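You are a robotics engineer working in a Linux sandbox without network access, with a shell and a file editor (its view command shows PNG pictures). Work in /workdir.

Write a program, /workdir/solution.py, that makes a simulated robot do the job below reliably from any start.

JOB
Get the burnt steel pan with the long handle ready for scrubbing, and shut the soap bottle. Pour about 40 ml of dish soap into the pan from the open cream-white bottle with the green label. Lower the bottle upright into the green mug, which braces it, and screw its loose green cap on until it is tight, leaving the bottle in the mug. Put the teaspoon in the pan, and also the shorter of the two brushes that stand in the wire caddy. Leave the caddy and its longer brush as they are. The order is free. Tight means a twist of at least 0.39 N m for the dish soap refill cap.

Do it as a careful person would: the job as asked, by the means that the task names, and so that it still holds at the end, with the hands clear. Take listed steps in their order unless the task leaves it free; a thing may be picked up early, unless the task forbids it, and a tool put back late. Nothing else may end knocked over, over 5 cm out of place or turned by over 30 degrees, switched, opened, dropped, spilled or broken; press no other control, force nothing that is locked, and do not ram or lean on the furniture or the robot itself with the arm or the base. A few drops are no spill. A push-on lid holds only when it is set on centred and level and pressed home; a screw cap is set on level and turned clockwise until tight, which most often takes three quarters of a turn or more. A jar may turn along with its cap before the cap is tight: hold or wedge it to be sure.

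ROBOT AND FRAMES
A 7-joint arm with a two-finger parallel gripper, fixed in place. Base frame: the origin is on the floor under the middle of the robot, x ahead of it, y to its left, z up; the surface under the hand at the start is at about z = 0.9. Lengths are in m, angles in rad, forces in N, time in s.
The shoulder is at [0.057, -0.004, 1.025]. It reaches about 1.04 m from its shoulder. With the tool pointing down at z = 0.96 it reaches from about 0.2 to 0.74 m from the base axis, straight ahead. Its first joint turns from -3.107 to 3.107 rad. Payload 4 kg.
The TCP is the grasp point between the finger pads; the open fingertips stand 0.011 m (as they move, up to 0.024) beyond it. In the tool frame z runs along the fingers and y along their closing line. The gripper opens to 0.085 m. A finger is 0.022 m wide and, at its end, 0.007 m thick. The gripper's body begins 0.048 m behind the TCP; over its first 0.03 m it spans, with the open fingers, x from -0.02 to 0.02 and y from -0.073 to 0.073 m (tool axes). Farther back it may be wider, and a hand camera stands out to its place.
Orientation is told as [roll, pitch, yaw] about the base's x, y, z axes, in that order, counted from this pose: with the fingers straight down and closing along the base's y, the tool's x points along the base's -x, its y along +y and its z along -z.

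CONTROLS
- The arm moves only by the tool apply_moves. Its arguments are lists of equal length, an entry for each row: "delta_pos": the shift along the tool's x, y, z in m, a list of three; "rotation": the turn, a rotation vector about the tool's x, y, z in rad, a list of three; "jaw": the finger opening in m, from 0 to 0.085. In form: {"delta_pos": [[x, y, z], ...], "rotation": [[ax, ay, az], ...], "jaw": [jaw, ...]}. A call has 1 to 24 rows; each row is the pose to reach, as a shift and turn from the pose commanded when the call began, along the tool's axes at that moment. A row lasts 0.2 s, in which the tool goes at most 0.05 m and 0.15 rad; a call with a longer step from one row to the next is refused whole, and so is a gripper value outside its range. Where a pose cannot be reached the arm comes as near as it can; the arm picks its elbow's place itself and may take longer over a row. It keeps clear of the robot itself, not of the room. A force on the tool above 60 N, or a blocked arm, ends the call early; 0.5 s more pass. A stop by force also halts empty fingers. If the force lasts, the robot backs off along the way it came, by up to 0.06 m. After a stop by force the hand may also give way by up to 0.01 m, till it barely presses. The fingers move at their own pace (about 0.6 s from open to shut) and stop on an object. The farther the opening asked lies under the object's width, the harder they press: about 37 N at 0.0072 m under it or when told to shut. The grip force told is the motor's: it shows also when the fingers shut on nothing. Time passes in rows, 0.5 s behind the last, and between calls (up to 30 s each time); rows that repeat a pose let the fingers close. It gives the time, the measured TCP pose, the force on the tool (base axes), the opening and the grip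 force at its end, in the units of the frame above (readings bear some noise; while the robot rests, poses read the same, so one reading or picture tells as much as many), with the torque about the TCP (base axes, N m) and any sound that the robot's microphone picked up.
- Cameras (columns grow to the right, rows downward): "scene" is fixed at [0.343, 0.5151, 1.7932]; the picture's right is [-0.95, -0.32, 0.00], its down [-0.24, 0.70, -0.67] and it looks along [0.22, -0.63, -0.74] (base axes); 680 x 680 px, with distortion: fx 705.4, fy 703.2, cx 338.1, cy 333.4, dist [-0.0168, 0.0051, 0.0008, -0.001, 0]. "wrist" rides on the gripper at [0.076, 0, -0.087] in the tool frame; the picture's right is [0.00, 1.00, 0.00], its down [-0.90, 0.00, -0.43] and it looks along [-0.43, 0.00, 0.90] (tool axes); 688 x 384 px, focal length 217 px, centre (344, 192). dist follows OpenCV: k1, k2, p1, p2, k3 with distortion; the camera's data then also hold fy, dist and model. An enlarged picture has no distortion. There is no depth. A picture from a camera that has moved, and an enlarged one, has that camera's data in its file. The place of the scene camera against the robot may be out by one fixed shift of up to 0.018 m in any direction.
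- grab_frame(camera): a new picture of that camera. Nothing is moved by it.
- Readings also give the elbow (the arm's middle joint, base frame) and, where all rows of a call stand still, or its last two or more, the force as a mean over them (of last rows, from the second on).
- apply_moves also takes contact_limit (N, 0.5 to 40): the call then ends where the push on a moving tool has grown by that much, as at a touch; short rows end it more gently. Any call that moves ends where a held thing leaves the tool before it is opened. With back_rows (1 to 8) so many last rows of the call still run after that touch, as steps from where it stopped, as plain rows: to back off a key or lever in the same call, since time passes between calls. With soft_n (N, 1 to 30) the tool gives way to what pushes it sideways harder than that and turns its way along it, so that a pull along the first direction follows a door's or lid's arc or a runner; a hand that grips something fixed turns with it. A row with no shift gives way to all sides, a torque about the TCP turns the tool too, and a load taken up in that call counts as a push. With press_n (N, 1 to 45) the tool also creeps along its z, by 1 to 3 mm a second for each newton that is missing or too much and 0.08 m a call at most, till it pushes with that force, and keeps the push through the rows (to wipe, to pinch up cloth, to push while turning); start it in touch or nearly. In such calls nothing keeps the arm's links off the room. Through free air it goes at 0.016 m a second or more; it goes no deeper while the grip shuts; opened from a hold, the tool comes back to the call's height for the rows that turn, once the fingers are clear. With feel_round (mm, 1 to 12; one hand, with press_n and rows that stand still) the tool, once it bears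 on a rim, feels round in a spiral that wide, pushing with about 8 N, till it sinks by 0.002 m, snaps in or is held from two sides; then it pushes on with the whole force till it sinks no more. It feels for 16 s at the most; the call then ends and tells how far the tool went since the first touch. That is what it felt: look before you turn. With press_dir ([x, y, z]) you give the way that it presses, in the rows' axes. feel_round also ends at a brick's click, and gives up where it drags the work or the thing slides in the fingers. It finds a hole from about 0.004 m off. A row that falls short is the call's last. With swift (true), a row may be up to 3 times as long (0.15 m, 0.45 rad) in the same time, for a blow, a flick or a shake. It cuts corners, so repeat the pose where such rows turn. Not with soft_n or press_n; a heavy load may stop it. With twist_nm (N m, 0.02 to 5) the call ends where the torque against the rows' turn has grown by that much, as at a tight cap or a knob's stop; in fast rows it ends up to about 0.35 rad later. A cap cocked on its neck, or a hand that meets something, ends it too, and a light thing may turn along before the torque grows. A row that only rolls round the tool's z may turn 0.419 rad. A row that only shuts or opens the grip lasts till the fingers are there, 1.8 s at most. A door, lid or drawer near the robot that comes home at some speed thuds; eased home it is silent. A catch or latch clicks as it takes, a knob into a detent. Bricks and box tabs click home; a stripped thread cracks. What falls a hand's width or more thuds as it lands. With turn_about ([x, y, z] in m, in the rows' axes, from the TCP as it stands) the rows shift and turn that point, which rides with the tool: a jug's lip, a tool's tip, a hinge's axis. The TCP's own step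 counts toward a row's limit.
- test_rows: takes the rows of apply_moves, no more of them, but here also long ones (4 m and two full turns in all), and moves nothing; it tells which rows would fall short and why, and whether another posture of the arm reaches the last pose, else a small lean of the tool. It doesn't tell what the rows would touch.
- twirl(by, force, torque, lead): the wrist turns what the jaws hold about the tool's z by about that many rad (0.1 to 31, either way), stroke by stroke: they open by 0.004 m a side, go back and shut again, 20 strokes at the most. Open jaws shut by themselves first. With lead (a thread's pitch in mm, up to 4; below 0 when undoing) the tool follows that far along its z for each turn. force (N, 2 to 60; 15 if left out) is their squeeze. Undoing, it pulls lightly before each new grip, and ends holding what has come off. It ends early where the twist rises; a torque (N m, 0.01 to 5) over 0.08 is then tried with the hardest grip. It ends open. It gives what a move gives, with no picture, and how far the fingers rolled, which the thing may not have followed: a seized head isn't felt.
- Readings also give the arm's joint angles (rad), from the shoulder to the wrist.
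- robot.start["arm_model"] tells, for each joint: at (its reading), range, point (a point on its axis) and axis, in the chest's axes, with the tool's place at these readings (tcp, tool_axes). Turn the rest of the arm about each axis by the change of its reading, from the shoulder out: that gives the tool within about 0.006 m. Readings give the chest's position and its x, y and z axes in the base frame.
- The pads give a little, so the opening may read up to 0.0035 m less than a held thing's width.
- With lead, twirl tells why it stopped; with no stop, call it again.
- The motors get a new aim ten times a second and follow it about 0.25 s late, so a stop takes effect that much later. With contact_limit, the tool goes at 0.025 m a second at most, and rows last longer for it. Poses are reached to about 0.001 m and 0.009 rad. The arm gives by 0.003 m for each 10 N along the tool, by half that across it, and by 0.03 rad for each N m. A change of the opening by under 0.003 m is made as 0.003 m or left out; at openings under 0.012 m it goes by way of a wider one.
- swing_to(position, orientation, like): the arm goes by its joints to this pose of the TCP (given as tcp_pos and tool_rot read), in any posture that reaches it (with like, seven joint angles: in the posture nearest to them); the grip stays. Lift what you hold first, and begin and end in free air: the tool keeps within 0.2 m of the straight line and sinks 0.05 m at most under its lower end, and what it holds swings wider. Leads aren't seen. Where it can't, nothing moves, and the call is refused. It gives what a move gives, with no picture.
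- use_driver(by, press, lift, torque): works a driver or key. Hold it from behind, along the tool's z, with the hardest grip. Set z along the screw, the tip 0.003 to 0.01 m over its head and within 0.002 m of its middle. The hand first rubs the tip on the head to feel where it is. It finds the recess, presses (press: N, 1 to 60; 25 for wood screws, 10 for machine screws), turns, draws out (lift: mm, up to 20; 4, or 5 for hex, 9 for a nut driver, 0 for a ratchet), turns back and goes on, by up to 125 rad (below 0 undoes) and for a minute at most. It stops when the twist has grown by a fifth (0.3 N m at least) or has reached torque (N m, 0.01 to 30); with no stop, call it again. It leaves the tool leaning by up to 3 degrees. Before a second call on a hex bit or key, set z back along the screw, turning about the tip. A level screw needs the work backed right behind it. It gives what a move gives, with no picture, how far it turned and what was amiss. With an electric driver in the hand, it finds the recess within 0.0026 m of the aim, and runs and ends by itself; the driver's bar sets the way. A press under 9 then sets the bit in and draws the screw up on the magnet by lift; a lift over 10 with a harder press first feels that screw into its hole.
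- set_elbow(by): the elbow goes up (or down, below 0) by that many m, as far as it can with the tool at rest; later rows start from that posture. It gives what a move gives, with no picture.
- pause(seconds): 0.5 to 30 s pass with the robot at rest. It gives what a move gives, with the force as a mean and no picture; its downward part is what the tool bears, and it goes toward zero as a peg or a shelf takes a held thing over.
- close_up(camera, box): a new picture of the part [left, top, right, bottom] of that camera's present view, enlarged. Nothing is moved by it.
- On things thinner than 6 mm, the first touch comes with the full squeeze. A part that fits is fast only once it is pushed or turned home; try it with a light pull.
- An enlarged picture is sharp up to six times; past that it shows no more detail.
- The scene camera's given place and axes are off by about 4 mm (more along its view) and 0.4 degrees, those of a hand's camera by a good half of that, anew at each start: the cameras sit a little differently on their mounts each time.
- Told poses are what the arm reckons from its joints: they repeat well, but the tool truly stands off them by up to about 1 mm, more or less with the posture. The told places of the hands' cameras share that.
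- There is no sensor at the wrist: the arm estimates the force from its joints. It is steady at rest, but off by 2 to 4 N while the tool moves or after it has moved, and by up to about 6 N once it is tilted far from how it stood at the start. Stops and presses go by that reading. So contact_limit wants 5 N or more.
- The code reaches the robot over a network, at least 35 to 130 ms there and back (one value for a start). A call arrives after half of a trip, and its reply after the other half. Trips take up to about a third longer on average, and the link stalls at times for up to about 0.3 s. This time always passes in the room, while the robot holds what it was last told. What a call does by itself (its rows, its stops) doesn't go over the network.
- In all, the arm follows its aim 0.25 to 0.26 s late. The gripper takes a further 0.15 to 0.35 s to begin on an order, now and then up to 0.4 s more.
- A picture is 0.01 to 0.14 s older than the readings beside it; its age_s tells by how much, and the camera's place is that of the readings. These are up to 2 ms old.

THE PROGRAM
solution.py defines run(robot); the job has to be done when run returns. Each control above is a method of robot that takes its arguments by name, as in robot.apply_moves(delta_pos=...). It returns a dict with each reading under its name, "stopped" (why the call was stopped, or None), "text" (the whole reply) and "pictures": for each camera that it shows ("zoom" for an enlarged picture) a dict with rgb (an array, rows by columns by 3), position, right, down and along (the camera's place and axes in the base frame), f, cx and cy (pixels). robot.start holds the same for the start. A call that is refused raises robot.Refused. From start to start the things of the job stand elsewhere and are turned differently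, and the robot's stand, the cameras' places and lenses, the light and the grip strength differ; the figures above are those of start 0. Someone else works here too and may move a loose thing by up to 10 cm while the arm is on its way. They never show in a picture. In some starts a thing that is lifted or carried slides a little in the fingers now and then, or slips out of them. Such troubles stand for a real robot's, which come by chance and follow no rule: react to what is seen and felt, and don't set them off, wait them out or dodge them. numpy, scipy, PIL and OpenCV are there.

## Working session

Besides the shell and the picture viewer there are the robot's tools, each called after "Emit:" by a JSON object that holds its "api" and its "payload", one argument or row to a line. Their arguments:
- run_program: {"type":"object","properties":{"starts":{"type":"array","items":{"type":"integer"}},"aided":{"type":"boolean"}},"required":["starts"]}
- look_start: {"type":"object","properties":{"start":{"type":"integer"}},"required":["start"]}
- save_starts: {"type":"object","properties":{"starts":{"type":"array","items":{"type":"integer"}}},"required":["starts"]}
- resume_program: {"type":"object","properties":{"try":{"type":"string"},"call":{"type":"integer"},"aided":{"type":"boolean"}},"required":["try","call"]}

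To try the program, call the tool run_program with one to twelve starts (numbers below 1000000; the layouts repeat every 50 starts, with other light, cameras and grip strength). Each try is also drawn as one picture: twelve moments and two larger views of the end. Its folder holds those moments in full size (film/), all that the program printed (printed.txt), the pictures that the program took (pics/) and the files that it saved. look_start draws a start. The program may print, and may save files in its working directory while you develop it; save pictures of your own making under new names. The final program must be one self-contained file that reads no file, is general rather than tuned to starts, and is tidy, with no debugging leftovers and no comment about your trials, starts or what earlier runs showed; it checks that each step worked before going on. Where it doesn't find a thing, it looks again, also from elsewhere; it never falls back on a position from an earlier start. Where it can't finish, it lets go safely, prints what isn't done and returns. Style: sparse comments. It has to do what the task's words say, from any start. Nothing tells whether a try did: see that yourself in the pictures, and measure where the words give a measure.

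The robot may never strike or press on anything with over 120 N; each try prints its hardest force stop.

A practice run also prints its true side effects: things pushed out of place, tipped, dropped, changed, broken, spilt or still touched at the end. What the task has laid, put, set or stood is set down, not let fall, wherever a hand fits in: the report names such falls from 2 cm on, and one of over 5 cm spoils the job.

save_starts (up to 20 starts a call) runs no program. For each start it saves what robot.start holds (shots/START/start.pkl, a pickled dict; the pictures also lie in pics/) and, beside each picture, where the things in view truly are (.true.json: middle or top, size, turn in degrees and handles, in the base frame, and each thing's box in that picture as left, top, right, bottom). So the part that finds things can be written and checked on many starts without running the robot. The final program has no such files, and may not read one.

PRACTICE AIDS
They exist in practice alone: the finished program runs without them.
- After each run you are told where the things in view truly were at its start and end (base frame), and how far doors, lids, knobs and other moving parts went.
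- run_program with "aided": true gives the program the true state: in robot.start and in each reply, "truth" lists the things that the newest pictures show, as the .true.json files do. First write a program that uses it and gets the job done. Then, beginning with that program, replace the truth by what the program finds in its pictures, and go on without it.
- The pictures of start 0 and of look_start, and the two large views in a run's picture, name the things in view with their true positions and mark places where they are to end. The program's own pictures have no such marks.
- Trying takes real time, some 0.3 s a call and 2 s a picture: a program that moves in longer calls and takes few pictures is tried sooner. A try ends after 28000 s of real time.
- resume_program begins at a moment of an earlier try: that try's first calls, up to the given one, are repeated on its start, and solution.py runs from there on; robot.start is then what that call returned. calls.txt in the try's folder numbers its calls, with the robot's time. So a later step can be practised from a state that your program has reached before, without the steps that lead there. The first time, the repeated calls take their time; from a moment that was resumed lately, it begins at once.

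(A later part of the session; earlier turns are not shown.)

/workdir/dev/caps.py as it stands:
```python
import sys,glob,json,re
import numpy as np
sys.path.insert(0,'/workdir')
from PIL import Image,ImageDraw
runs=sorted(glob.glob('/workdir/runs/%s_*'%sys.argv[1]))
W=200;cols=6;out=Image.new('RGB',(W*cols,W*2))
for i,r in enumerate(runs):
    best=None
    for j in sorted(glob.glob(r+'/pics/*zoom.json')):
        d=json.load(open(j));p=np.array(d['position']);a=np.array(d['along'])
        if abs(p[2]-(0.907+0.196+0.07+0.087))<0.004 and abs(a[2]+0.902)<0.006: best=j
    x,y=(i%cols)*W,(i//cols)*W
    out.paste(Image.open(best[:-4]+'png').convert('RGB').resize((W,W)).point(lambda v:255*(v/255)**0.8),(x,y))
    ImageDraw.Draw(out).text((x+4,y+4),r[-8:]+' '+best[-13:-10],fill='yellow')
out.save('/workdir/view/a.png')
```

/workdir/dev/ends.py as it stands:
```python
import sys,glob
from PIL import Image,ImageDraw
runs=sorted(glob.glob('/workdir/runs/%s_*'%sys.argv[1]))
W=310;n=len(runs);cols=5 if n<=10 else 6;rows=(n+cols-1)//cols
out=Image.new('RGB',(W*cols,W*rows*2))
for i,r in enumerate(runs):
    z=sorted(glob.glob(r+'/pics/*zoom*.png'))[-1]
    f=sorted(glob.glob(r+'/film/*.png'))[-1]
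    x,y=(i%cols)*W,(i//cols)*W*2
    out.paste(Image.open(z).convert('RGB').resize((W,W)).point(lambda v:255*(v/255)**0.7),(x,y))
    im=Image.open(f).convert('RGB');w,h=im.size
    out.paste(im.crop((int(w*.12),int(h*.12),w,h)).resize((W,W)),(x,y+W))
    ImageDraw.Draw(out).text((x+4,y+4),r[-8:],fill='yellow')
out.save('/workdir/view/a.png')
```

```bash
cd /workdir && python3 dev/ends.py 046 && cp view/a.png view/ends046.png && python3 dev/caps.py 046 && cp view/a.png view/caps046.png; cat dev/src/g_job.py | sed -n 1,420p
```

```text
class Job:
    def __init__(self, robot):
        self.world = World()
        self.arm = Arm(robot, self.world)
        self.eyes = Eyes(robot, self.arm, self.world)
        self.plan = Planner(self.arm, self.world)
        self.held = self.rest = self.hold = self.full = self.floor = None
        self.poured, self.eagerness = 0.0, 6.0
        self.idle, self.seated, self.missed = [], [], {}

    def close_in(self, name, ready, grasp):
        """Goes from the ready pose to the grasp, as long as the thing is seen to stay where it was."""
        arm, world = self.arm, self.world
        planned = world.at[name]
        # Near pictures aren't asked again where they have once missed a thing that had not moved.
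        sure = name in self.missed and apart(self.missed.pop(name), planned) < 0.005
        for share in (1 / 3, 2 / 3, 1.0) if name == "bottle" else (1.0,):
            if not (sure or self.eyes.check(name, 0.007)):
                return False
            p = ready[0] + share * (grasp[0] - ready[0]) + (world.at[name] - planned) * [1, 1, 0]
            if arm.feel(p, grasp[1], limit=12.0, step=0.005):
                return False
        arm.settle(p, grasp[1])
        return sure or self.eyes.check(name, 0.007)

    def clasp(self, name):
        arm = self.arm
        arm.grip(0.0)
        self.held, self.rest = name, (arm.p, arm.R)
        if not self.holding():
            raise Trouble(f"the fingers did not close on the {name}")

    def holding(self):
        return abs(self.arm.width - WIDTHS[self.held]) < 0.0045

    def take(self, name, ready, grasp):
        place, facing = self.world.at[name], self.world.facing.get(name)
        self.arm.grip(JAWS[name])
        self.arm.travel(*ready)
        if not self.close_in(name, ready, grasp):
            self.arm.go(*ready, step=0.02)
            self.world.note(name, place, facing)
            self.missed[name] = place
            raise Trouble(f"the {name} was not where the hand went for it")
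        self.clasp(name)

    def lift(self, poses, step=0.015):
        if not self.arm.trace(poses, step=step) or not self.holding():
            raise Trouble(f"the {self.held} did not come up with the hand")
        self.world.at.pop(self.held, None)

    def release(self):
        """Opens the fingers and draws them back."""
        arm = self.arm
        arm.grip(max(JAWS[self.held], min(arm.width + 0.01, OPEN)))
        self.world.at[self.held] = above(arm.p)
        self.held, arm.load = None, NOTHING
        arm.withdraw(arm.p - 0.08 * arm.R[:, 2])

    def put_down(self):
        """Sets the held thing down on a free spot of the counter."""
        arm = self.arm
        spot = self.plan.free_spot(0.04)
        if self.held == "bottle":
            way, azimuth = self.plan.stand(self.hold, spot, ("counter",))
            arm.move(way, step=0.025, swivel=0.09)
            p, R = self.hold.upright(spot - 0.01 * UP, azimuth)
        else:
            over, (p, R) = self.plan.set_down(self.rest, spot, JAWS[self.held])
            arm.travel(*over)
        arm.feel(p - 0.001 * UP, R, limit=7.0, step=0.005)
        self.release()

    def let_go(self):
        """Frees the hand after a trouble and lifts it clear."""
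        arm = self.arm
        arm.wait(1.0)
        if self.held and self.holding() and apart(arm.p, self.rest[0]) > 0.02:
            with contextlib.suppress(Trouble):
                self.put_down()
        if self.held:
            if arm.width > 0.003:
                arm.feel(np.r_[arm.p[:2], self.rest[0][2]], limit=7.0, step=0.005)
            self.release()
        arm.rise()
        arm.grip(OPEN)

    def gauge(self, view):
        p, R = view.hand()
        level = soap_level(view, p + R @ self.hold.seen, R @ self.hold.axis)
        return level and millilitres(level)

    def take_bottle(self):
        """Grips the standing bottle and reads how much has been poured from it."""
        self.eyes.find("bottle")
        self.take("bottle", *self.plan.bottle_grasp())
        seen, view = self.eyes.gripped_mouth()
        self.hold = Hold(seen, view.hand()[1].T @ UP)
        self.arm.load = self.hold.spheres()
        volume = self.gauge(view)
        if volume is None:
            raise Trouble("the soap in the bottle is not seen")
        self.full = self.full or volume
        self.poured = self.full - volume
        say("standing", round(volume, 1), round(self.poured, 1))

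    def regard_bottle(self, bumped=False):
        """Whether the bottle has kept its place in the fingers, and the millilitres in it."""
        seen, view = self.eyes.held_mouth(self.hold.seen)
        steady = self.hold.steady(seen)
        log("held", (1000 * (seen - self.hold.seen)).round(1))
        self.hold = self.hold.slid(seen, bumped)
        self.arm.load = self.hold.spheres()
        return steady, self.gauge(view)

    def carry(self, poses, name):
        self.arm.move(poses, step=0.025, swivel=0.09)
        if self.eyes.moved(name):
            raise Trouble(f"the {name} has been moved")

    def slant(self):
        return np.arccos(min((self.arm.R @ self.hold.axis)[2], 1.0))

    def tip(self, stance, wanted):
        """Holds the bottle over its brim for as long as the wanted millilitres need; gives the excess and the time."""
        arm, volume = self.arm, self.full - self.poured
        brim = brim_angle(volume)
        angle = brim_angle(volume + self.eagerness - optimize.brentq(lambda x: outflow(x, 3.9) - wanted, 1, 300))

        def rolled(angles):
            return [self.hold.tipped(*stance, a) for a in angles]

        try:
            self.carry(rolled(np.linspace(0, brim - 0.25, 15)), "pan")
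            arm.move(rolled([brim - 0.15, brim - 0.06, brim]))
            arm.trace(rolled([angle]))
            excess = max(volume - capacity(self.slant()) + self.eagerness, 1.0)
            seconds = 0.9 + 0.2 * np.arange(20)
            count = int(np.abs(outflow(excess, seconds) - wanted).argmin())
            self.poured += outflow(excess, seconds[count])
            back = through([(arm.p, arm.R)] + rolled(self.slant() - 0.1 * np.arange(1, 6)), 0.04, 0.14)[1:6]
            arm.rows([(arm.p, arm.R)] * count + back)
        finally:
            arm.trace(rolled(np.linspace(max(self.slant() - 0.1, 0.0), 0, 10)))
        arm.wait(1.0)
        return excess, seconds[count]

    def pour(self):
        """Pours dose by dose; False where the reading is in doubt or the bottle needs a new grip."""
        first = self.hold
        for _ in range(8):
            poured, lacking = self.poured, DOSE - self.poured
            if lacking < LEEWAY:
                return True
            way, stance = self.plan.pour(self.hold, brim_angle(self.full - poured) + 0.12)
            self.arm.move(way, step=0.025, swivel=0.09)
            steady, before = self.regard_bottle()
            if np.linalg.norm(self.hold.seen - first.seen) > 0.015:
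                break
            if not steady:
                continue
            excess, seconds = self.tip(stance, 0.88 * lacking - 1.0)
            steady, after = self.regard_bottle()
            say("dose", stance[2], round(excess), round(seconds, 1), round(self.poured - poured), before and round(before, 1), after and round(after, 1), steady)
            expected = self.poured - poured
            if not (steady and before and after and 0.7 * expected - 2.5 < before - after < 1.3 * expected + 6):
                break
            self.poured = poured + (1 - FILM) * (before - after)
            self.eagerness += optimize.brentq(lambda x: outflow(x, seconds) - max(before - after, 2.0), 1, 500) - excess
        return False

    def stand_in_mug(self):
        """Lowers the bottle till it stands, trying round about where it meets the mug's rim."""
        arm, place = self.arm, above(self.world.at["mug"], MUG_FLOOR)
        way, azimuth = self.plan.stand(self.hold, place, ("counter", "mug", "cap", "spoon"))
        self.carry(way, "mug")
        for ahead, aside in ((0, 0), (1, 0), (-1, 0), (0, 1), (0, -1), (2, 0), (-2, 0)):
            self.regard_bottle(bumped=bool(ahead or aside))
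            spot = place + 0.004 * turn(azimuth * UP) @ [ahead, aside, 0]
            over = self.hold.upright(above(spot, MUG_H + 0.01), azimuth)
            arm.settle(*over)
            arm.feel(*self.hold.upright(above(spot, -0.004), azimuth), limit=7.0, step=0.005)
            log("foot", (arm.p + arm.R @ self.hold.foot).round(4))
            if not self.holding():
                break
            if (arm.p + arm.R @ self.hold.foot)[2] < COUNTER + 0.02:
                return
            arm.go(*over, step=0.01)
        raise Trouble("the bottle does not go down into the mug")

    def soap(self):
        self.eyes.find("pan")
        if not self.world.braced():
            self.eyes.find("mug")
        self.take_bottle()
        measured = self.world.braced() and self.poured > DOSE - LEEWAY
        if not measured:
            self.lift([(above(self.arm.p, BOTTLE_GRIP_H + CARRY_H), self.arm.R)])
            measured = self.pour()
            self.stand_in_mug()
        self.release()
        if not self.eyes.bottle_in_mug():
            self.eyes.find("mug")
            raise Trouble("the bottle does not stand in the mug")
        if not measured:
            raise Trouble("the dose is not measured out")

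    def right_cap(self):
        """Finds the cap and, where it has fallen over, turns it till it lies on its opening."""
        for _ in range(5):
            self.arm.grip(OPEN)
            self.eyes.find("cap")
            opening = self.eyes.cap_opening()
            if opening[2] < -0.5:
                return
            grasp, rest = self.plan.cap_turn(opening)
            self.take("cap", *grasp)
            self.lift([(self.arm.p + 0.05 * UP, self.arm.R)])
            self.rest = rest
            self.put_down()
        raise Trouble("the cap does not come to lie on its opening")

    def slip_on(self, under, R):
        """Feels for the neck's rim, hooks the slanted cap over it and levels it; gives the opening's place, or None."""
        arm, mouth = self.arm, self.world.at["bottle"] + BOTTLE_H * UP
        way = unit(R[:, 0] * [1, 1, 0])

        def pose(ahead, height, slant=0.0):
            slanted = R @ turn([0, -slant, 0])
            return mouth + ahead * way + height * UP - slanted @ under, slanted

        arm.move([pose(0.011, 0.02)], step=0.02)
        if not arm.feel(*pose(0.011, -0.013), step=0.002):
            return None
        under = under + (mouth - arm.p - arm.R @ under)[2] * R.T @ UP
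        arm.move([pose(0.004, 0.012)], step=0.01)
        under = self.eyes.held_cap(under)
        arm.move([pose(0.004, 0.012, CAP_SLANT)])
        hooked = [pose(0.004, 0.001, CAP_SLANT)] * 2 + [pose(-0.0025, -0.001, 0.92 * CAP_SLANT)] * 2
        arm.trace(hooked + [pose(-0.0025, -0.005), pose(0.0, -0.007), pose(0.0, -0.016)], 0.002, 0.05, contact_limit=7.0)
        say("cap on", (1000 * (arm.p + arm.R @ under - mouth)).round(1), (1000 * under).round(1))
        return arm.p + arm.R @ under if (arm.p + arm.R @ under - mouth)[2] < -0.006 else None

    def set_cap(self):
        """Puts the cap on the neck, unless it is there, and gives it its first turn."""
        arm, world = self.arm, self.world
        self.eyes.find("bottle")
        if self.eyes.cap_on_bottle():
            return
        self.right_cap()
        self.take("cap", *self.plan.cap_grasp())
        level, under = arm.R, self.eyes.held_cap(arm.R.T @ (world.at["cap"] - arm.p) * [1, 0, 1])
        self.lift([(arm.p - 0.05 * arm.R[:, 2], arm.R)])
        arm.load = np.array([[*(under + level.T @ UP * CAP_H / 2), CAP_R + 0.002]])
        R = self.plan.over_neck(level, under, CAP_SLANT, JAWS["cap"])
        ready = world.at["bottle"] + (BOTTLE_H + 0.055) * UP - R @ under - 0.018 * R[:, 0] * [1, 1, 0]
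        arm.travel(ready, R)
        for _ in range(3):
            if not self.eyes.check("bottle", 0.02):
                raise Trouble("the bottle's mouth is not seen under the cap")
            centre = self.slip_on(under, R)
            if centre is not None:
                turns = [turn(-angle * UP) for angle in NOTCHES]
                arm.rows([(centre + T @ (arm.p - centre), T @ arm.R) for T in turns],
                         press_n=15, press_dir=(-arm.R.T @ UP).tolist())
                return self.release()
            arm.move([(arm.p + 0.02 * UP, arm.R), (ready, R)], step=0.02)
        raise Trouble("the cap does not go on the neck")

    def notch(self, p, R, turned):
        """Turns the hand clockwise from the given axes; gives the twist that the arm then reads."""
        arm = self.arm
        arm.rows(between((arm.p, arm.R), (p, turn(-turned * UP) @ R), 0.01, 0.08))
        return arm.torque[2]

    def twist(self):
        """The twist on the seated cap, counted from what the arm reads for the same turns in free air."""
        return float(np.mean(self.seated) - np.mean(self.idle)) if self.seated else 0.0

    def tight(self):
        return len(self.seated) > 5 and self.twist() > TIGHT

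    def turned_enough(self):
        # A longer strain could turn the mug along.
        return self.tight() or len(self.seated) > 18

    def palm_round(self, p, R):
        """One stroke with the palm on the cap, whose push also holds the bottle fast. A seated cap sinks no more."""
        arm, heights = self.arm, []
        if arm.feel(p + 0.01 * UP, R, limit=10.0, step=0.005):
            return
        self.idle += [self.notch(p + 0.01 * UP, R, turned) for turned in NOTCHES[1::2]]
        arm.settle(p + 0.008 * UP, R)
        if not arm.feel(p - 0.008 * UP, R, step=0.002):
            return
        arm.rows([(arm.p, arm.R)] * 8, press_n=45)
        for turned in NOTCHES:
            if self.turned_enough() or arm.stopped or apart(arm.p, p) > 0.007:
                return
            shift = np.r_[0.25 * (p - arm.p)[:2], np.clip(0.00025 * (arm.force[2] - PRESS), -0.003, 0.003)]
            twist = self.notch(arm.p + shift, R, turned)
            log("twist", arm.torque, arm.force.round(1), (1000 * (arm.p - p)).round(1))
            heights = heights[-7:] + [arm.p[2]]
            sinking = len(heights) < 8 or np.polyfit(NOTCHES[:8] / (2 * np.pi), heights, 1)[0] < -0.4 * CAP_PITCH
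            if not sinking and twist - np.mean(self.idle) > TIGHT / 2:
                self.seated.append(twist)

    def cap(self):
        arm, world = self.arm, self.world
        if not world.braced():
            raise Trouble("the bottle does not stand in the mug")
        self.set_cap()
        arm.grip(OPEN)
        R = self.plan.over_neck(tool_axes(0.0), np.array([0.0, 0.0, CAPPED_H - BOTTLE_H - PALM]), 0.0, OPEN)
        for _ in range(5):
            arm.travel(world.at["bottle"] + (CAPPED_H + 0.07) * UP, R)
            if not self.eyes.cap_on_bottle():
                raise Trouble("the cap is not seen on the bottle")
            if self.turned_enough():
                break
            self.palm_round(world.at["bottle"] + (CAPPED_H - PALM) * UP, R)
            say("twists", round(np.mean(self.idle[-10:]), 2), len(self.seated), round(self.twist(), 2))
            arm.withdraw(above(arm.p, MUG_FLOOR + CAPPED_H + 0.07))
        if not self.tight():
            raise Trouble("the cap was not felt to get tight")

    def take_rod(self, name):
        """Picks the spoon or the brush off the counter; gives its middle and the way to its head in the tool's axes."""
        arm, world = self.arm, self.world
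        self.eyes.find(name)
        self.take(name, *self.plan.rod_grasp(name))
        middle, way = above(world.at[name], SIGHTS[name][0]) - arm.p, heading(world.facing[name])
        self.lift([(arm.p + 0.05 * UP, arm.R)])
        return arm.R.T @ middle * [1, 0, 1], unit(arm.R.T @ way * [1, 0, 1])

    def draw_brush(self, axis):
        """Draws the short brush out of the caddy, forward from under the long one; gives the same as take_rod."""
        arm, inward = self.arm, self.world.inward
        left = np.cross(UP, inward)
        R = tool_axes(azimuth_of(inward), 1.42, -0.6 * axis @ left)
        p = above(self.world.at["caddy"], BRUSH_GRIP_H) - 0.014 * R[:, 2]
        self.world.at.pop("brush", None)
        arm.grip(JAWS["brush"])
        arm.move([(p - 0.06 * inward, R)])
        if arm.feel(p, R, limit=10.0, step=0.005) and not arm.near(p, R, 0.004, 0.05):
            arm.go(p - 0.08 * inward, R, step=0.02)
            raise Trouble("the way to the brush is blocked")
        arm.grip(0.024)
        self.clasp("brush")
        leant = turn(-0.06 * left) @ R
        self.lift([(p + 0.03 * axis, R), (p + 0.066 * axis - 0.006 * inward, leant),
                   (p + 0.085 * axis - 0.025 * inward, leant)], step=0.005)
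        self.rest = above(p, 0.03), tool_axes(0.0)
        arm.move([(arm.p - 0.1 * inward + 0.02 * UP, arm.R)], step=0.02)
        return np.array([0.0, 0.0, 0.014]), unit(R.T @ axis * [1, 0, 1])

    def lay(self, end, along, slope, aside):
        """Stands the held rod's end on the pan's floor and lets it lean on the rim."""
        arm = self.arm
        for _ in range(4):
            over, (p, R) = self.plan.lay(end, along, slope, aside, JAWS[self.held])
            arm.travel(*over)
            if not self.eyes.moved("pan"):
                arm.feel(p + 0.025 * UP, R, limit=8.0, step=0.005) or arm.feel(p, R, limit=5.0)
                log("laid", (arm.p - p).round(4), bool(arm.stopped), arm.width)
                if not self.holding() or (arm.p[2] < p[2] + 0.03 and not self.eyes.moved("pan")):
                    return self.release()
                arm.move([over], step=0.02)
            self.eyes.find("pan")
        raise Trouble(f"the {self.held} does not go down into the pan")

    def stowed(self, name):
        """Whether the thing, let go of over the pan, has come to lie in it since the last look."""
        at, before = self.world.at, self.floor
        self.arm.grip(OPEN)
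        self.floor = self.eyes.pan_floor()
        if before is None or name not in at or apart(at[name], at["pan"]) > 0.1 or not differ(before, self.floor):
            return False
        del at[name]
        return True

    def spoon(self):
        if self.stowed("spoon"):
            return
        middle, way = self.take_rod("spoon")
        along = way * np.sign(way[0])
        self.arm.load = beads(middle - 0.06 * along, middle + 0.03 * along, 0.008, 8)
        self.lay(middle - (SPOON_L / 2 - 0.003) * along, along, 0.6, -0.022)
        if not self.stowed("spoon"):
            raise Trouble("the spoon is not seen in the pan")

    def brush(self):
        if self.stowed("brush"):
            return
        axis = self.eyes.standing_brush()
        middle, way = self.take_rod("brush") if axis is None else self.draw_brush(axis)
        along = way * np.sign(way[0])
        self.arm.load = np.vstack([beads(middle - 0.07 * way, middle + 0.02 * way, BRUSH_R, 8),
                                   [*(middle + 0.054 * way), 0.02]])
        self.lay(middle - (BRUSH_L / 2 - 0.003) * along + [0, 0, 0.007], along, 0.5, 0.01)
        if not self.stowed("brush"):
            raise Trouble("the brush is not seen in the pan")

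    def attempt(self, step, tries):
        """Runs a step till it works; gives the last trouble where it never does."""
        troubles = (Trouble, ValueError, self.arm.robot.Refused)
        for _ in range(tries):
            try:
                return step()
            except troubles as trouble:
                last = trouble
                print(f"The {step.__name__} step was broken off: {trouble}.")
                log("TROUBLE", step.__name__, trouble, (self.arm.stopped or "")[:60])
            with contextlib.suppress(*troubles):
                self.let_go()
        return last
```

View /workdir/view/ends046.png

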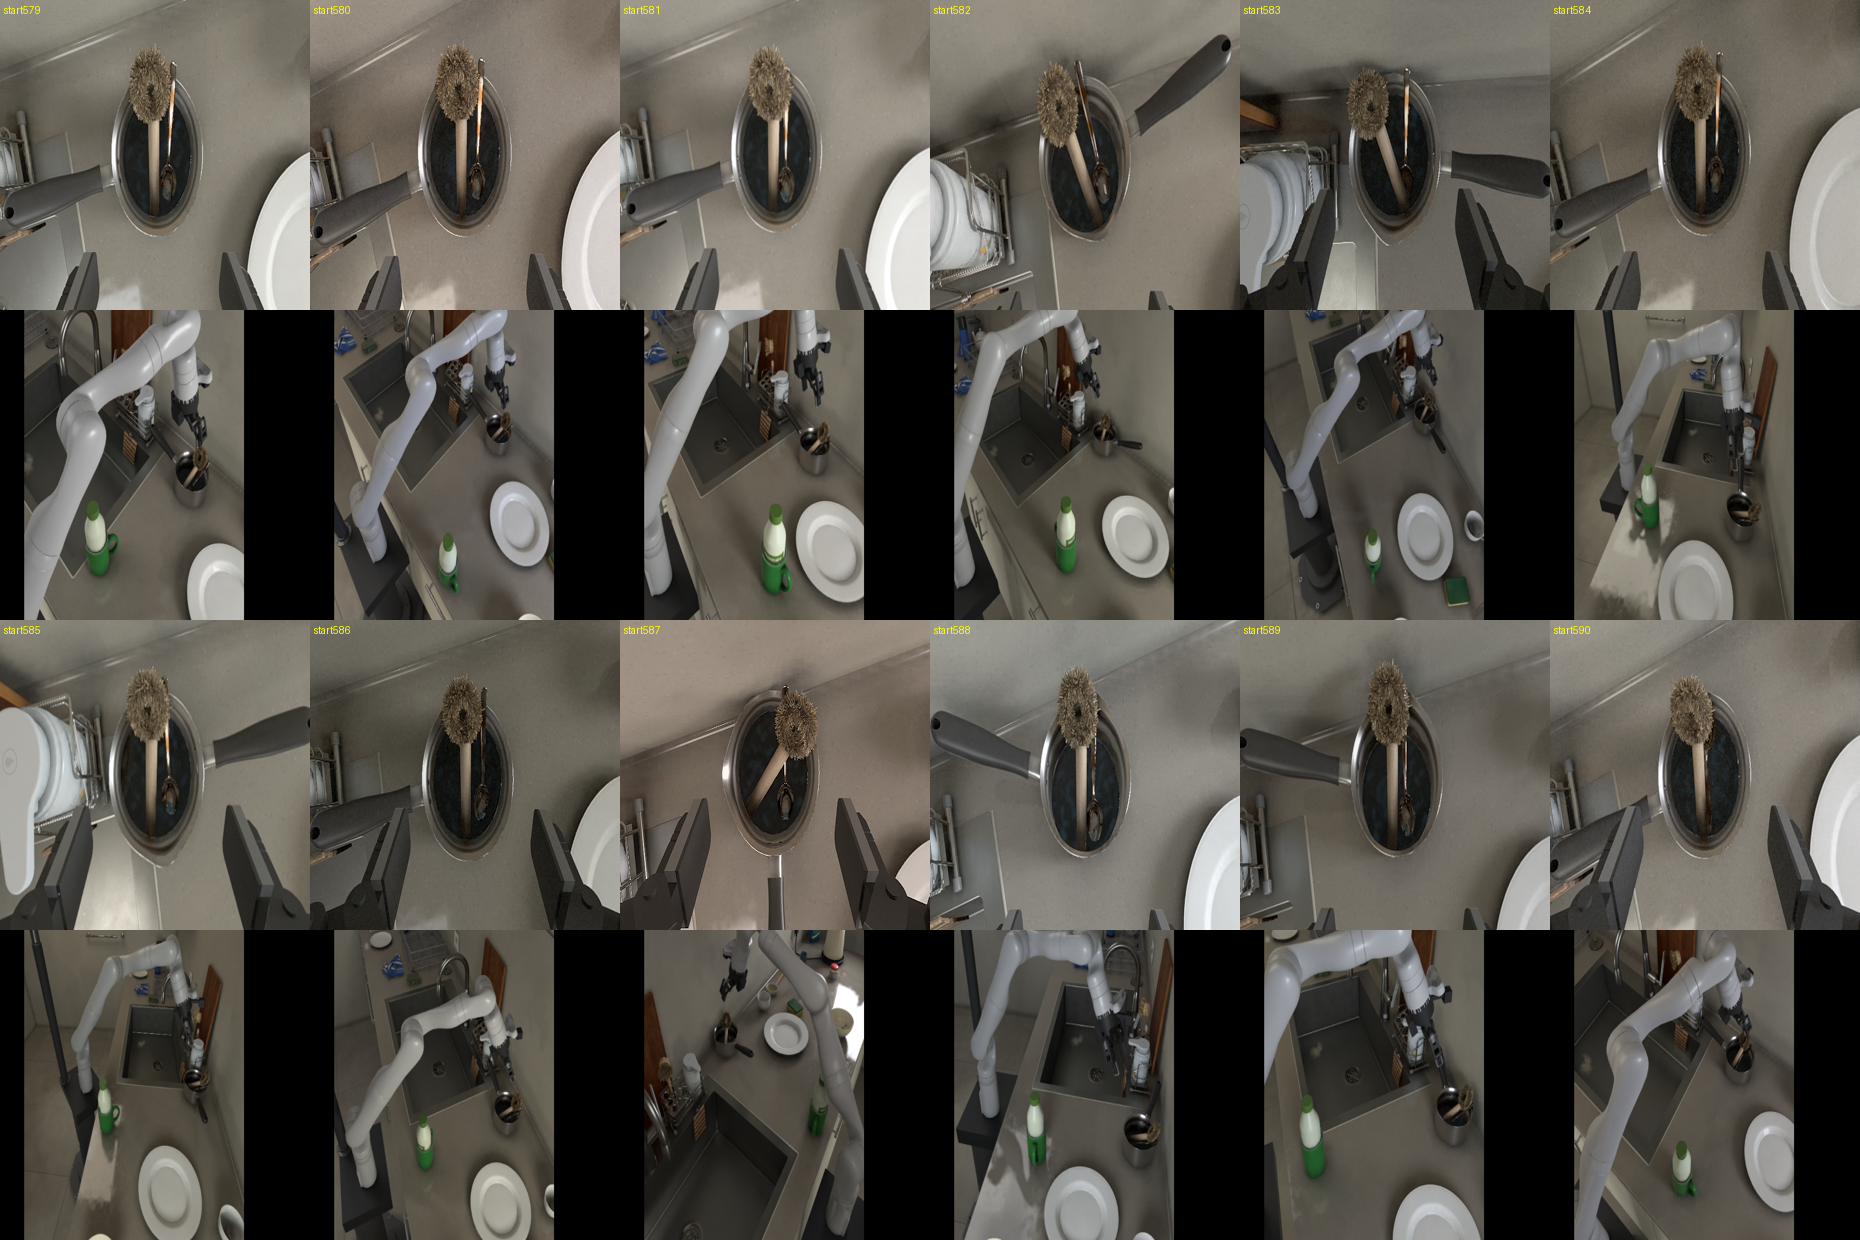

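View /workdir/view/caps046.png

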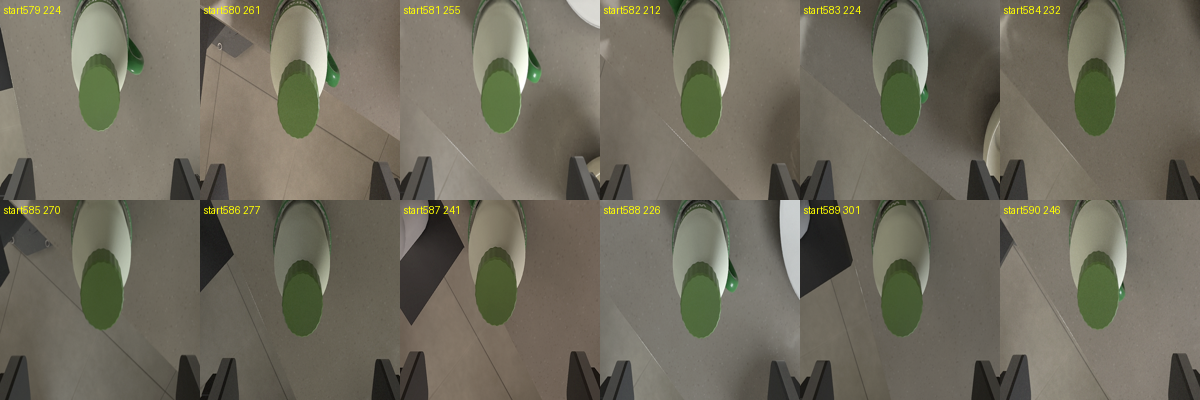

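```bash
cd /workdir/dev && cat src/[a-g]_*.py rec.py > ../solution.py && cat rec.py && sed -n 420,480p src/g_job.py && grep -n "def soap_level" -A48 src/d_fit.py && grep -n "class Hold" -A75 src/f_plan.py
```

```text
import pickle, sys, traceback
NAMES={'bottle':'dish soap refill bottle','pan':'burnt milk pan','mug':'used mug','spoon':'used teaspoon','brush':'coconut fibre pot brush','cap':'dish soap refill cap','long':'wooden dish brush','wire':'wire sink caddy'}
REC=None
KNOWN='t,tcp_pos,tool_rot,force,mean force,torque,gripper_width,finger_force,joint angles,elbow,chest position,chest axes,joints allow a turn about the tool\'s z of'.split(',')
def log(*a):
    REC.lines.append('  '+' '.join(str(x) for x in a))
def say(*a):
    log(*a);print(*a)
class Rec:
    def __init__(s,robot):
        s.r=robot;s.start=robot.start;s.Refused=robot.Refused;s.T={};s.n=0;s.lines=[];s.shots=[];s.take('start',{},robot.start)
    def take(s,name,kw,o):
        if 'tcp_pos' in o: s.last=o
        f=sys._getframe();tags=[]
        while f:
            n=f.f_code.co_name
            if n not in ('take','call','run','rows','trace','<listcomp>','run0','attempt') and f.f_code.co_filename==s.take.__code__.co_filename:
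                tags.append(n+(':'+f.f_locals['name'] if isinstance(f.f_locals.get('name'),str) else ''))
            f=f.f_back
        tag='/'.join(tags[::-1]);ch=[];seen=[]
        for t in o.get('truth') or []:
            for k,v in NAMES.items():
                if t['name']==v:
                    old=s.T.get(k);s.T[k]=t;seen.append(k)
                    if not old or old['centre']!=t['centre'] or old['yaw']!=t['yaw'] or old['tilt']!=t['tilt']:
                        ch.append('%s%s y%d t%d'%(k,t['centre'],t['yaw'],t['tilt']))
                    if old and np.linalg.norm(np.subtract(old['centre'],t['centre']))>0.012 and s.last['finger_force']<1 and 'lay' not in tag:
                        print('JUMP',s.n,tag,k,old['centre'],t['centre'],t['tilt'])
        s.lines.append('%d %.1f %s %s p%s w%.4f F%s %s %s %s'%(s.n,o.get('t',0),name,tag,o.get('tcp_pos'),o.get('gripper_width',0),o.get('force'),(o.get('stopped') or '')[:70],' '.join(l for l in o.get('text','').split('\n') if 'tcp_pos' in o and s.n and l.split(':')[0] not in KNOWN and not l.startswith('stopped'))[:200],' '.join(ch)))
        for c in o.get('pictures') or {}:
            s.shots.append(dict(n=s.n,cam=c,of=kw.get('camera',c),tag=tag,T=dict(s.T),seen=seen,**{k:s.last.get(k) for k in ('tcp_pos','tool_rot','joint angles','gripper_width')}))
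    def __getattr__(s,name):
        def call(**kw):
            s.n+=1
            try: o=getattr(s.r,name)(**kw)
            except s.Refused as e:
                s.lines.append('%d REFUSED %s %s'%(s.n,name,e));s.n-=1;raise
            s.take(name,kw,o);return o
        return call
SNAP={}
def snap(job):
    d=lambda o:{k:v for k,v in o.__dict__.items() if k not in ('robot','arm','world','eyes','plan','model','lens','hold','rims','planes','scenes','recalibrate')}
    SNAP[REC.n]=pickle.dumps(dict(job=d(job),arm=d(job.arm),eyes=d(job.eyes),world=d(job.world)))
_attempt=Job.attempt
def attempt(job,step,tries):
    def run0():
        snap(job);log('STEP',step.__name__,REC.n);return step()
    run0.__name__=step.__name__
    return _attempt(job,run0,tries)
Job.attempt=attempt
run0=run
def run(robot):
    global REC
    REC=Rec(robot)
    try: run0(REC)
    except Exception: log(traceback.format_exc());print(traceback.format_exc()[-200:])
    pickle.dump(SNAP,open('snap.pkl','wb'));open('log.txt','w').write('\n'.join(REC.lines)+'\n');pickle.dump((REC.shots,{k:v for k,v in robot.start.items() if k!='pictures'}),open('shots.pkl','wb'))

def run(robot):
    job = Job(robot)
    trouble = job.attempt(job.eyes.survey, 3)
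    if trouble:
        print(f"Nothing is done: {trouble}.")
        return
    for step, tries, task in ((job.soap, 10, "pouring the soap and standing the bottle in the mug"),
                              (job.cap, 6, "screwing the cap on"), (job.spoon, 6, "putting the teaspoon in the pan"),
                              (job.brush, 6, "putting the short brush in the pan")):
        trouble = job.attempt(step, tries)
        if trouble:
            print(f"Not done: {task} ({trouble}).")
    job.attempt(job.let_go, 1)
    print(f"Soap poured: {job.poured:.0f} ml. Twist on the cap: {job.twist():.2f} N m.")
223:def soap_level(view, mouth, axis):
224-    """The height of the soap in the bottle, from its edge on the far wall as seen through the mouth; or None."""
225-    heights = np.arange(SHOULDER_H, 0.015, -0.0002)
226-    foot = mouth - BOTTLE_H * axis
227-    wall = circle(foot, BOTTLE_R - BOTTLE_WALL, None, axis, azimuth_of(mouth - view.position) + np.array([-0.5, 0.5]), 70)[0]
228-    P = wall - np.outer(wall[:, 2] - foot[2], axis / axis[2]) + heights[:, None, None] * axis
229-    colour = view.sample(P, 0.5)
230-    for window in (mouth, mouth - (BOTTLE_H - NECK_H + 0.003) * axis):
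231-        rays = P - view.position
232-        passing = view.position + rays * ((window - view.position) @ axis / (rays @ axis))[..., None]
233-        colour[:, np.linalg.norm(passing - window, axis=-1) > NECK_R - BOTTLE_WALL - 0.0004] = np.nan
234-    lightness, over_red, over_blue = average(colour, 0.3)
235-    seen = np.flatnonzero(np.isfinite(lightness))
236-    if len(seen) < 100:
237-        return None
238-    red, blueness = (lightness - 0.75 * over_red + 0.25 * over_blue)[seen], (over_red - over_blue)[seen]
239-    blueness = ndimage.gaussian_filter1d(blueness, 8, mode="nearest")
240-    soapy = np.flatnonzero(blueness > np.minimum.accumulate(blueness) + 0.1)
241-    if len(soapy) < 15:
242-        return None
243-    fall = -10 * ndimage.gaussian_filter1d(red, 4, order=1, mode="nearest")
244-    fall[np.abs(np.arange(len(seen)) - soapy[0] + 20) > 45] = 0
245-    edges = signal.find_peaks(fall, height=max(0.06, 0.2 * fall.max()))[0]
246-    return float(heights[seen[edges[0]]]) if len(edges) else None
247-
248-
249-def millilitres(level):
250-    return 1e6 * np.pi * (BOTTLE_R - BOTTLE_WALL) ** 2 * (level - 0.002)
251-
252-
253-def capacity(angles):
254-    """How many millilitres the bottle keeps at these tilts."""
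255-    heights = np.arange(0.0025, BOTTLE_H, 0.001)
256-    radii = np.interp(heights, [SHOULDER_H, NECK_H], [BOTTLE_R, NECK_R]) - BOTTLE_WALL
257-    depth = np.clip(((BOTTLE_H - heights) / np.tan(angles)[..., None] - radii[-1]) / radii, -1, 1)
258-    return 1e3 * np.sum(radii ** 2 * (np.arccos(-depth) + depth * np.sqrt(1 - depth ** 2)), axis=-1)
259-
260-
261-def brim_angle(volume):
262-    """The tilt at which so many millilitres reach the lip."""
263-    angles = np.linspace(1.8, 0.6, 121)
264-    return float(np.interp(volume, capacity(angles), angles))
265-
266-
267-def outflow(excess, seconds):
268-    return excess - (excess ** -2.0 + 2 * RUNNINESS * seconds) ** -0.5
3:class Hold:
4-    """Where the mouth of the held bottle is and how its axis runs, in the tool's axes."""
5-
6-    SQUARE = tool_axes(0.0, BOTTLE_TILT).T @ UP
7-
8-    def __init__(self, seen, axis):
9-        self.seen, self.mouth, self.axis = seen, seen * [1, 0, 1], unit(axis * [1, 0, 1])
10-        self.foot = self.mouth - BOTTLE_H * self.axis
11-
12-    def steady(self, seen):
13-        return np.linalg.norm(seen - self.seen) < 0.001
14-
15-    def slid(self, seen, bumped):
16-        """The hold after the bottle has turned about the pads, or has slid in them and swung as it sank."""
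17-        sunk = (self.seen - seen) @ self.axis
18-        across = (seen - self.seen + sunk * self.axis) * [1, 0, 1]
19-        swung = np.clip(0.5 * sunk / (np.linalg.norm(across) + 1e-6), 0, 1)
20-        lever = BOTTLE_H - BOTTLE_GRIP_H if bumped or self.steady(seen) else BOTTLE_H / (1 + swung)
21-        return Hold(seen, lever * self.axis + across)
22-
23-    def spheres(self):
24-        edge = self.foot + 0.006 * self.axis + (BOTTLE_R - 0.006) * ring(8) @ turn_between(UP, self.axis).T
25-        return np.vstack([beads(self.foot + BOTTLE_R * self.axis, self.foot + SHOULDER_H * self.axis, BOTTLE_R, 6),
26-                          beads(self.mouth - 0.035 * self.axis, self.mouth - 0.01 * self.axis, 0.018, 2),
27-                          np.c_[edge, np.full(8, 0.007)]])
28-
29-    def upright(self, foot, azimuth):
30-        R = tool_axes(azimuth, BOTTLE_TILT) @ turn_between(self.axis, self.SQUARE)
31-        return foot - R @ self.foot, R
32-
33-    def tipped(self, spot, azimuth, side, angle):
34-        """The bottle rolled to one side, with its lip as near to the spot as the pan's rim lets it come."""
35-        level = self.upright(spot, azimuth)[1]
36-        R = turn(-side * angle * heading(azimuth)) @ level
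37-        body = min(BOTTLE_H * np.cos(angle), (0.075 + 0.0185 * np.cos(angle)) / np.tan(angle + 1e-6))
38-        height = max(spot[2] - COUNTER, PAN_H + 0.02 + 0.0185 * np.sin(angle) + body + 0.03 * np.cos(angle))
39-        lip = self.mouth + side * NECK_R * level.T @ heading(azimuth + np.pi / 2)
40-        return above(spot, height) - R @ lip, R
41-
42-
43-class Planner:
44-    """Picks the poses of each grasp and placement for things where they were last seen."""
45-
46-    def __init__(self, arm, world):
47-        self.arm, self.world, self.radial = arm, world, arm.model.radial
48-
49-    def bottle_grasp(self):
50-        foot = self.world.at["bottle"]
51-        grasp = foot + BOTTLE_GRIP_H * UP
52-        options = []
53-        for offset in np.arange(-2.0, 2.01, 0.2):
54-            azimuth = self.radial(foot) + offset
55-            R = tool_axes(azimuth, BOTTLE_TILT)
56-            ready = grasp - 0.08 * heading(azimuth) + 0.02 * UP
57-            q = self.arm.model.solve(ready, R)
58-            if q is not None:
59-                options.append((0.1 * abs(abs(offset) - 0.7) + 0.6 * (q[5] < 0),
60-                                [(ready, R), (grasp, R), (above(grasp, BOTTLE_GRIP_H + CARRY_H), R)], None))
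61-        return self.arm.choose(options, skip=("bottle", "mug") if self.world.braced() else ("bottle",), jaw=OPEN)[0][:2]
62-
63-    def carries(self, hold, goal, azimuth):
64-        """Ways to carry the upright bottle to above the goal, turning sooner or later on the way."""
65-        start, facing = self.arm.p + self.arm.R @ hold.foot, azimuth_of(self.arm.R[:, 2])
66-        first, last = wrap(facing - self.radial(start)), wrap(azimuth - self.radial(goal))
67-        for gone, turned in ((0.5, 0.5), (0.15, 0.65), (0.9, 0.15)):
68-            half = above(start + gone * (goal - start), CARRY_H)
69-            yield [hold.upright(half, self.radial(half) + first + turned * (last - first)),
70-                   hold.upright(above(goal, CARRY_H), azimuth)]
71-
72-    def pour(self, hold, steepest):
73-        """The way to the pan, and the lip's spot, the azimuth and the side to pour with."""
74-        pan = self.world.at["pan"]
75-        now = wrap(azimuth_of(self.arm.R[:, 2]) - self.radial(self.arm.p))
76-        options = []
77-        for offset, side, shy in itertools.product(np.arange(-1.2, 1.21, 0.2), (-1, 1), (0.0, 0.5, 1.0)):
78-            azimuth = self.radial(pan) + offset
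```

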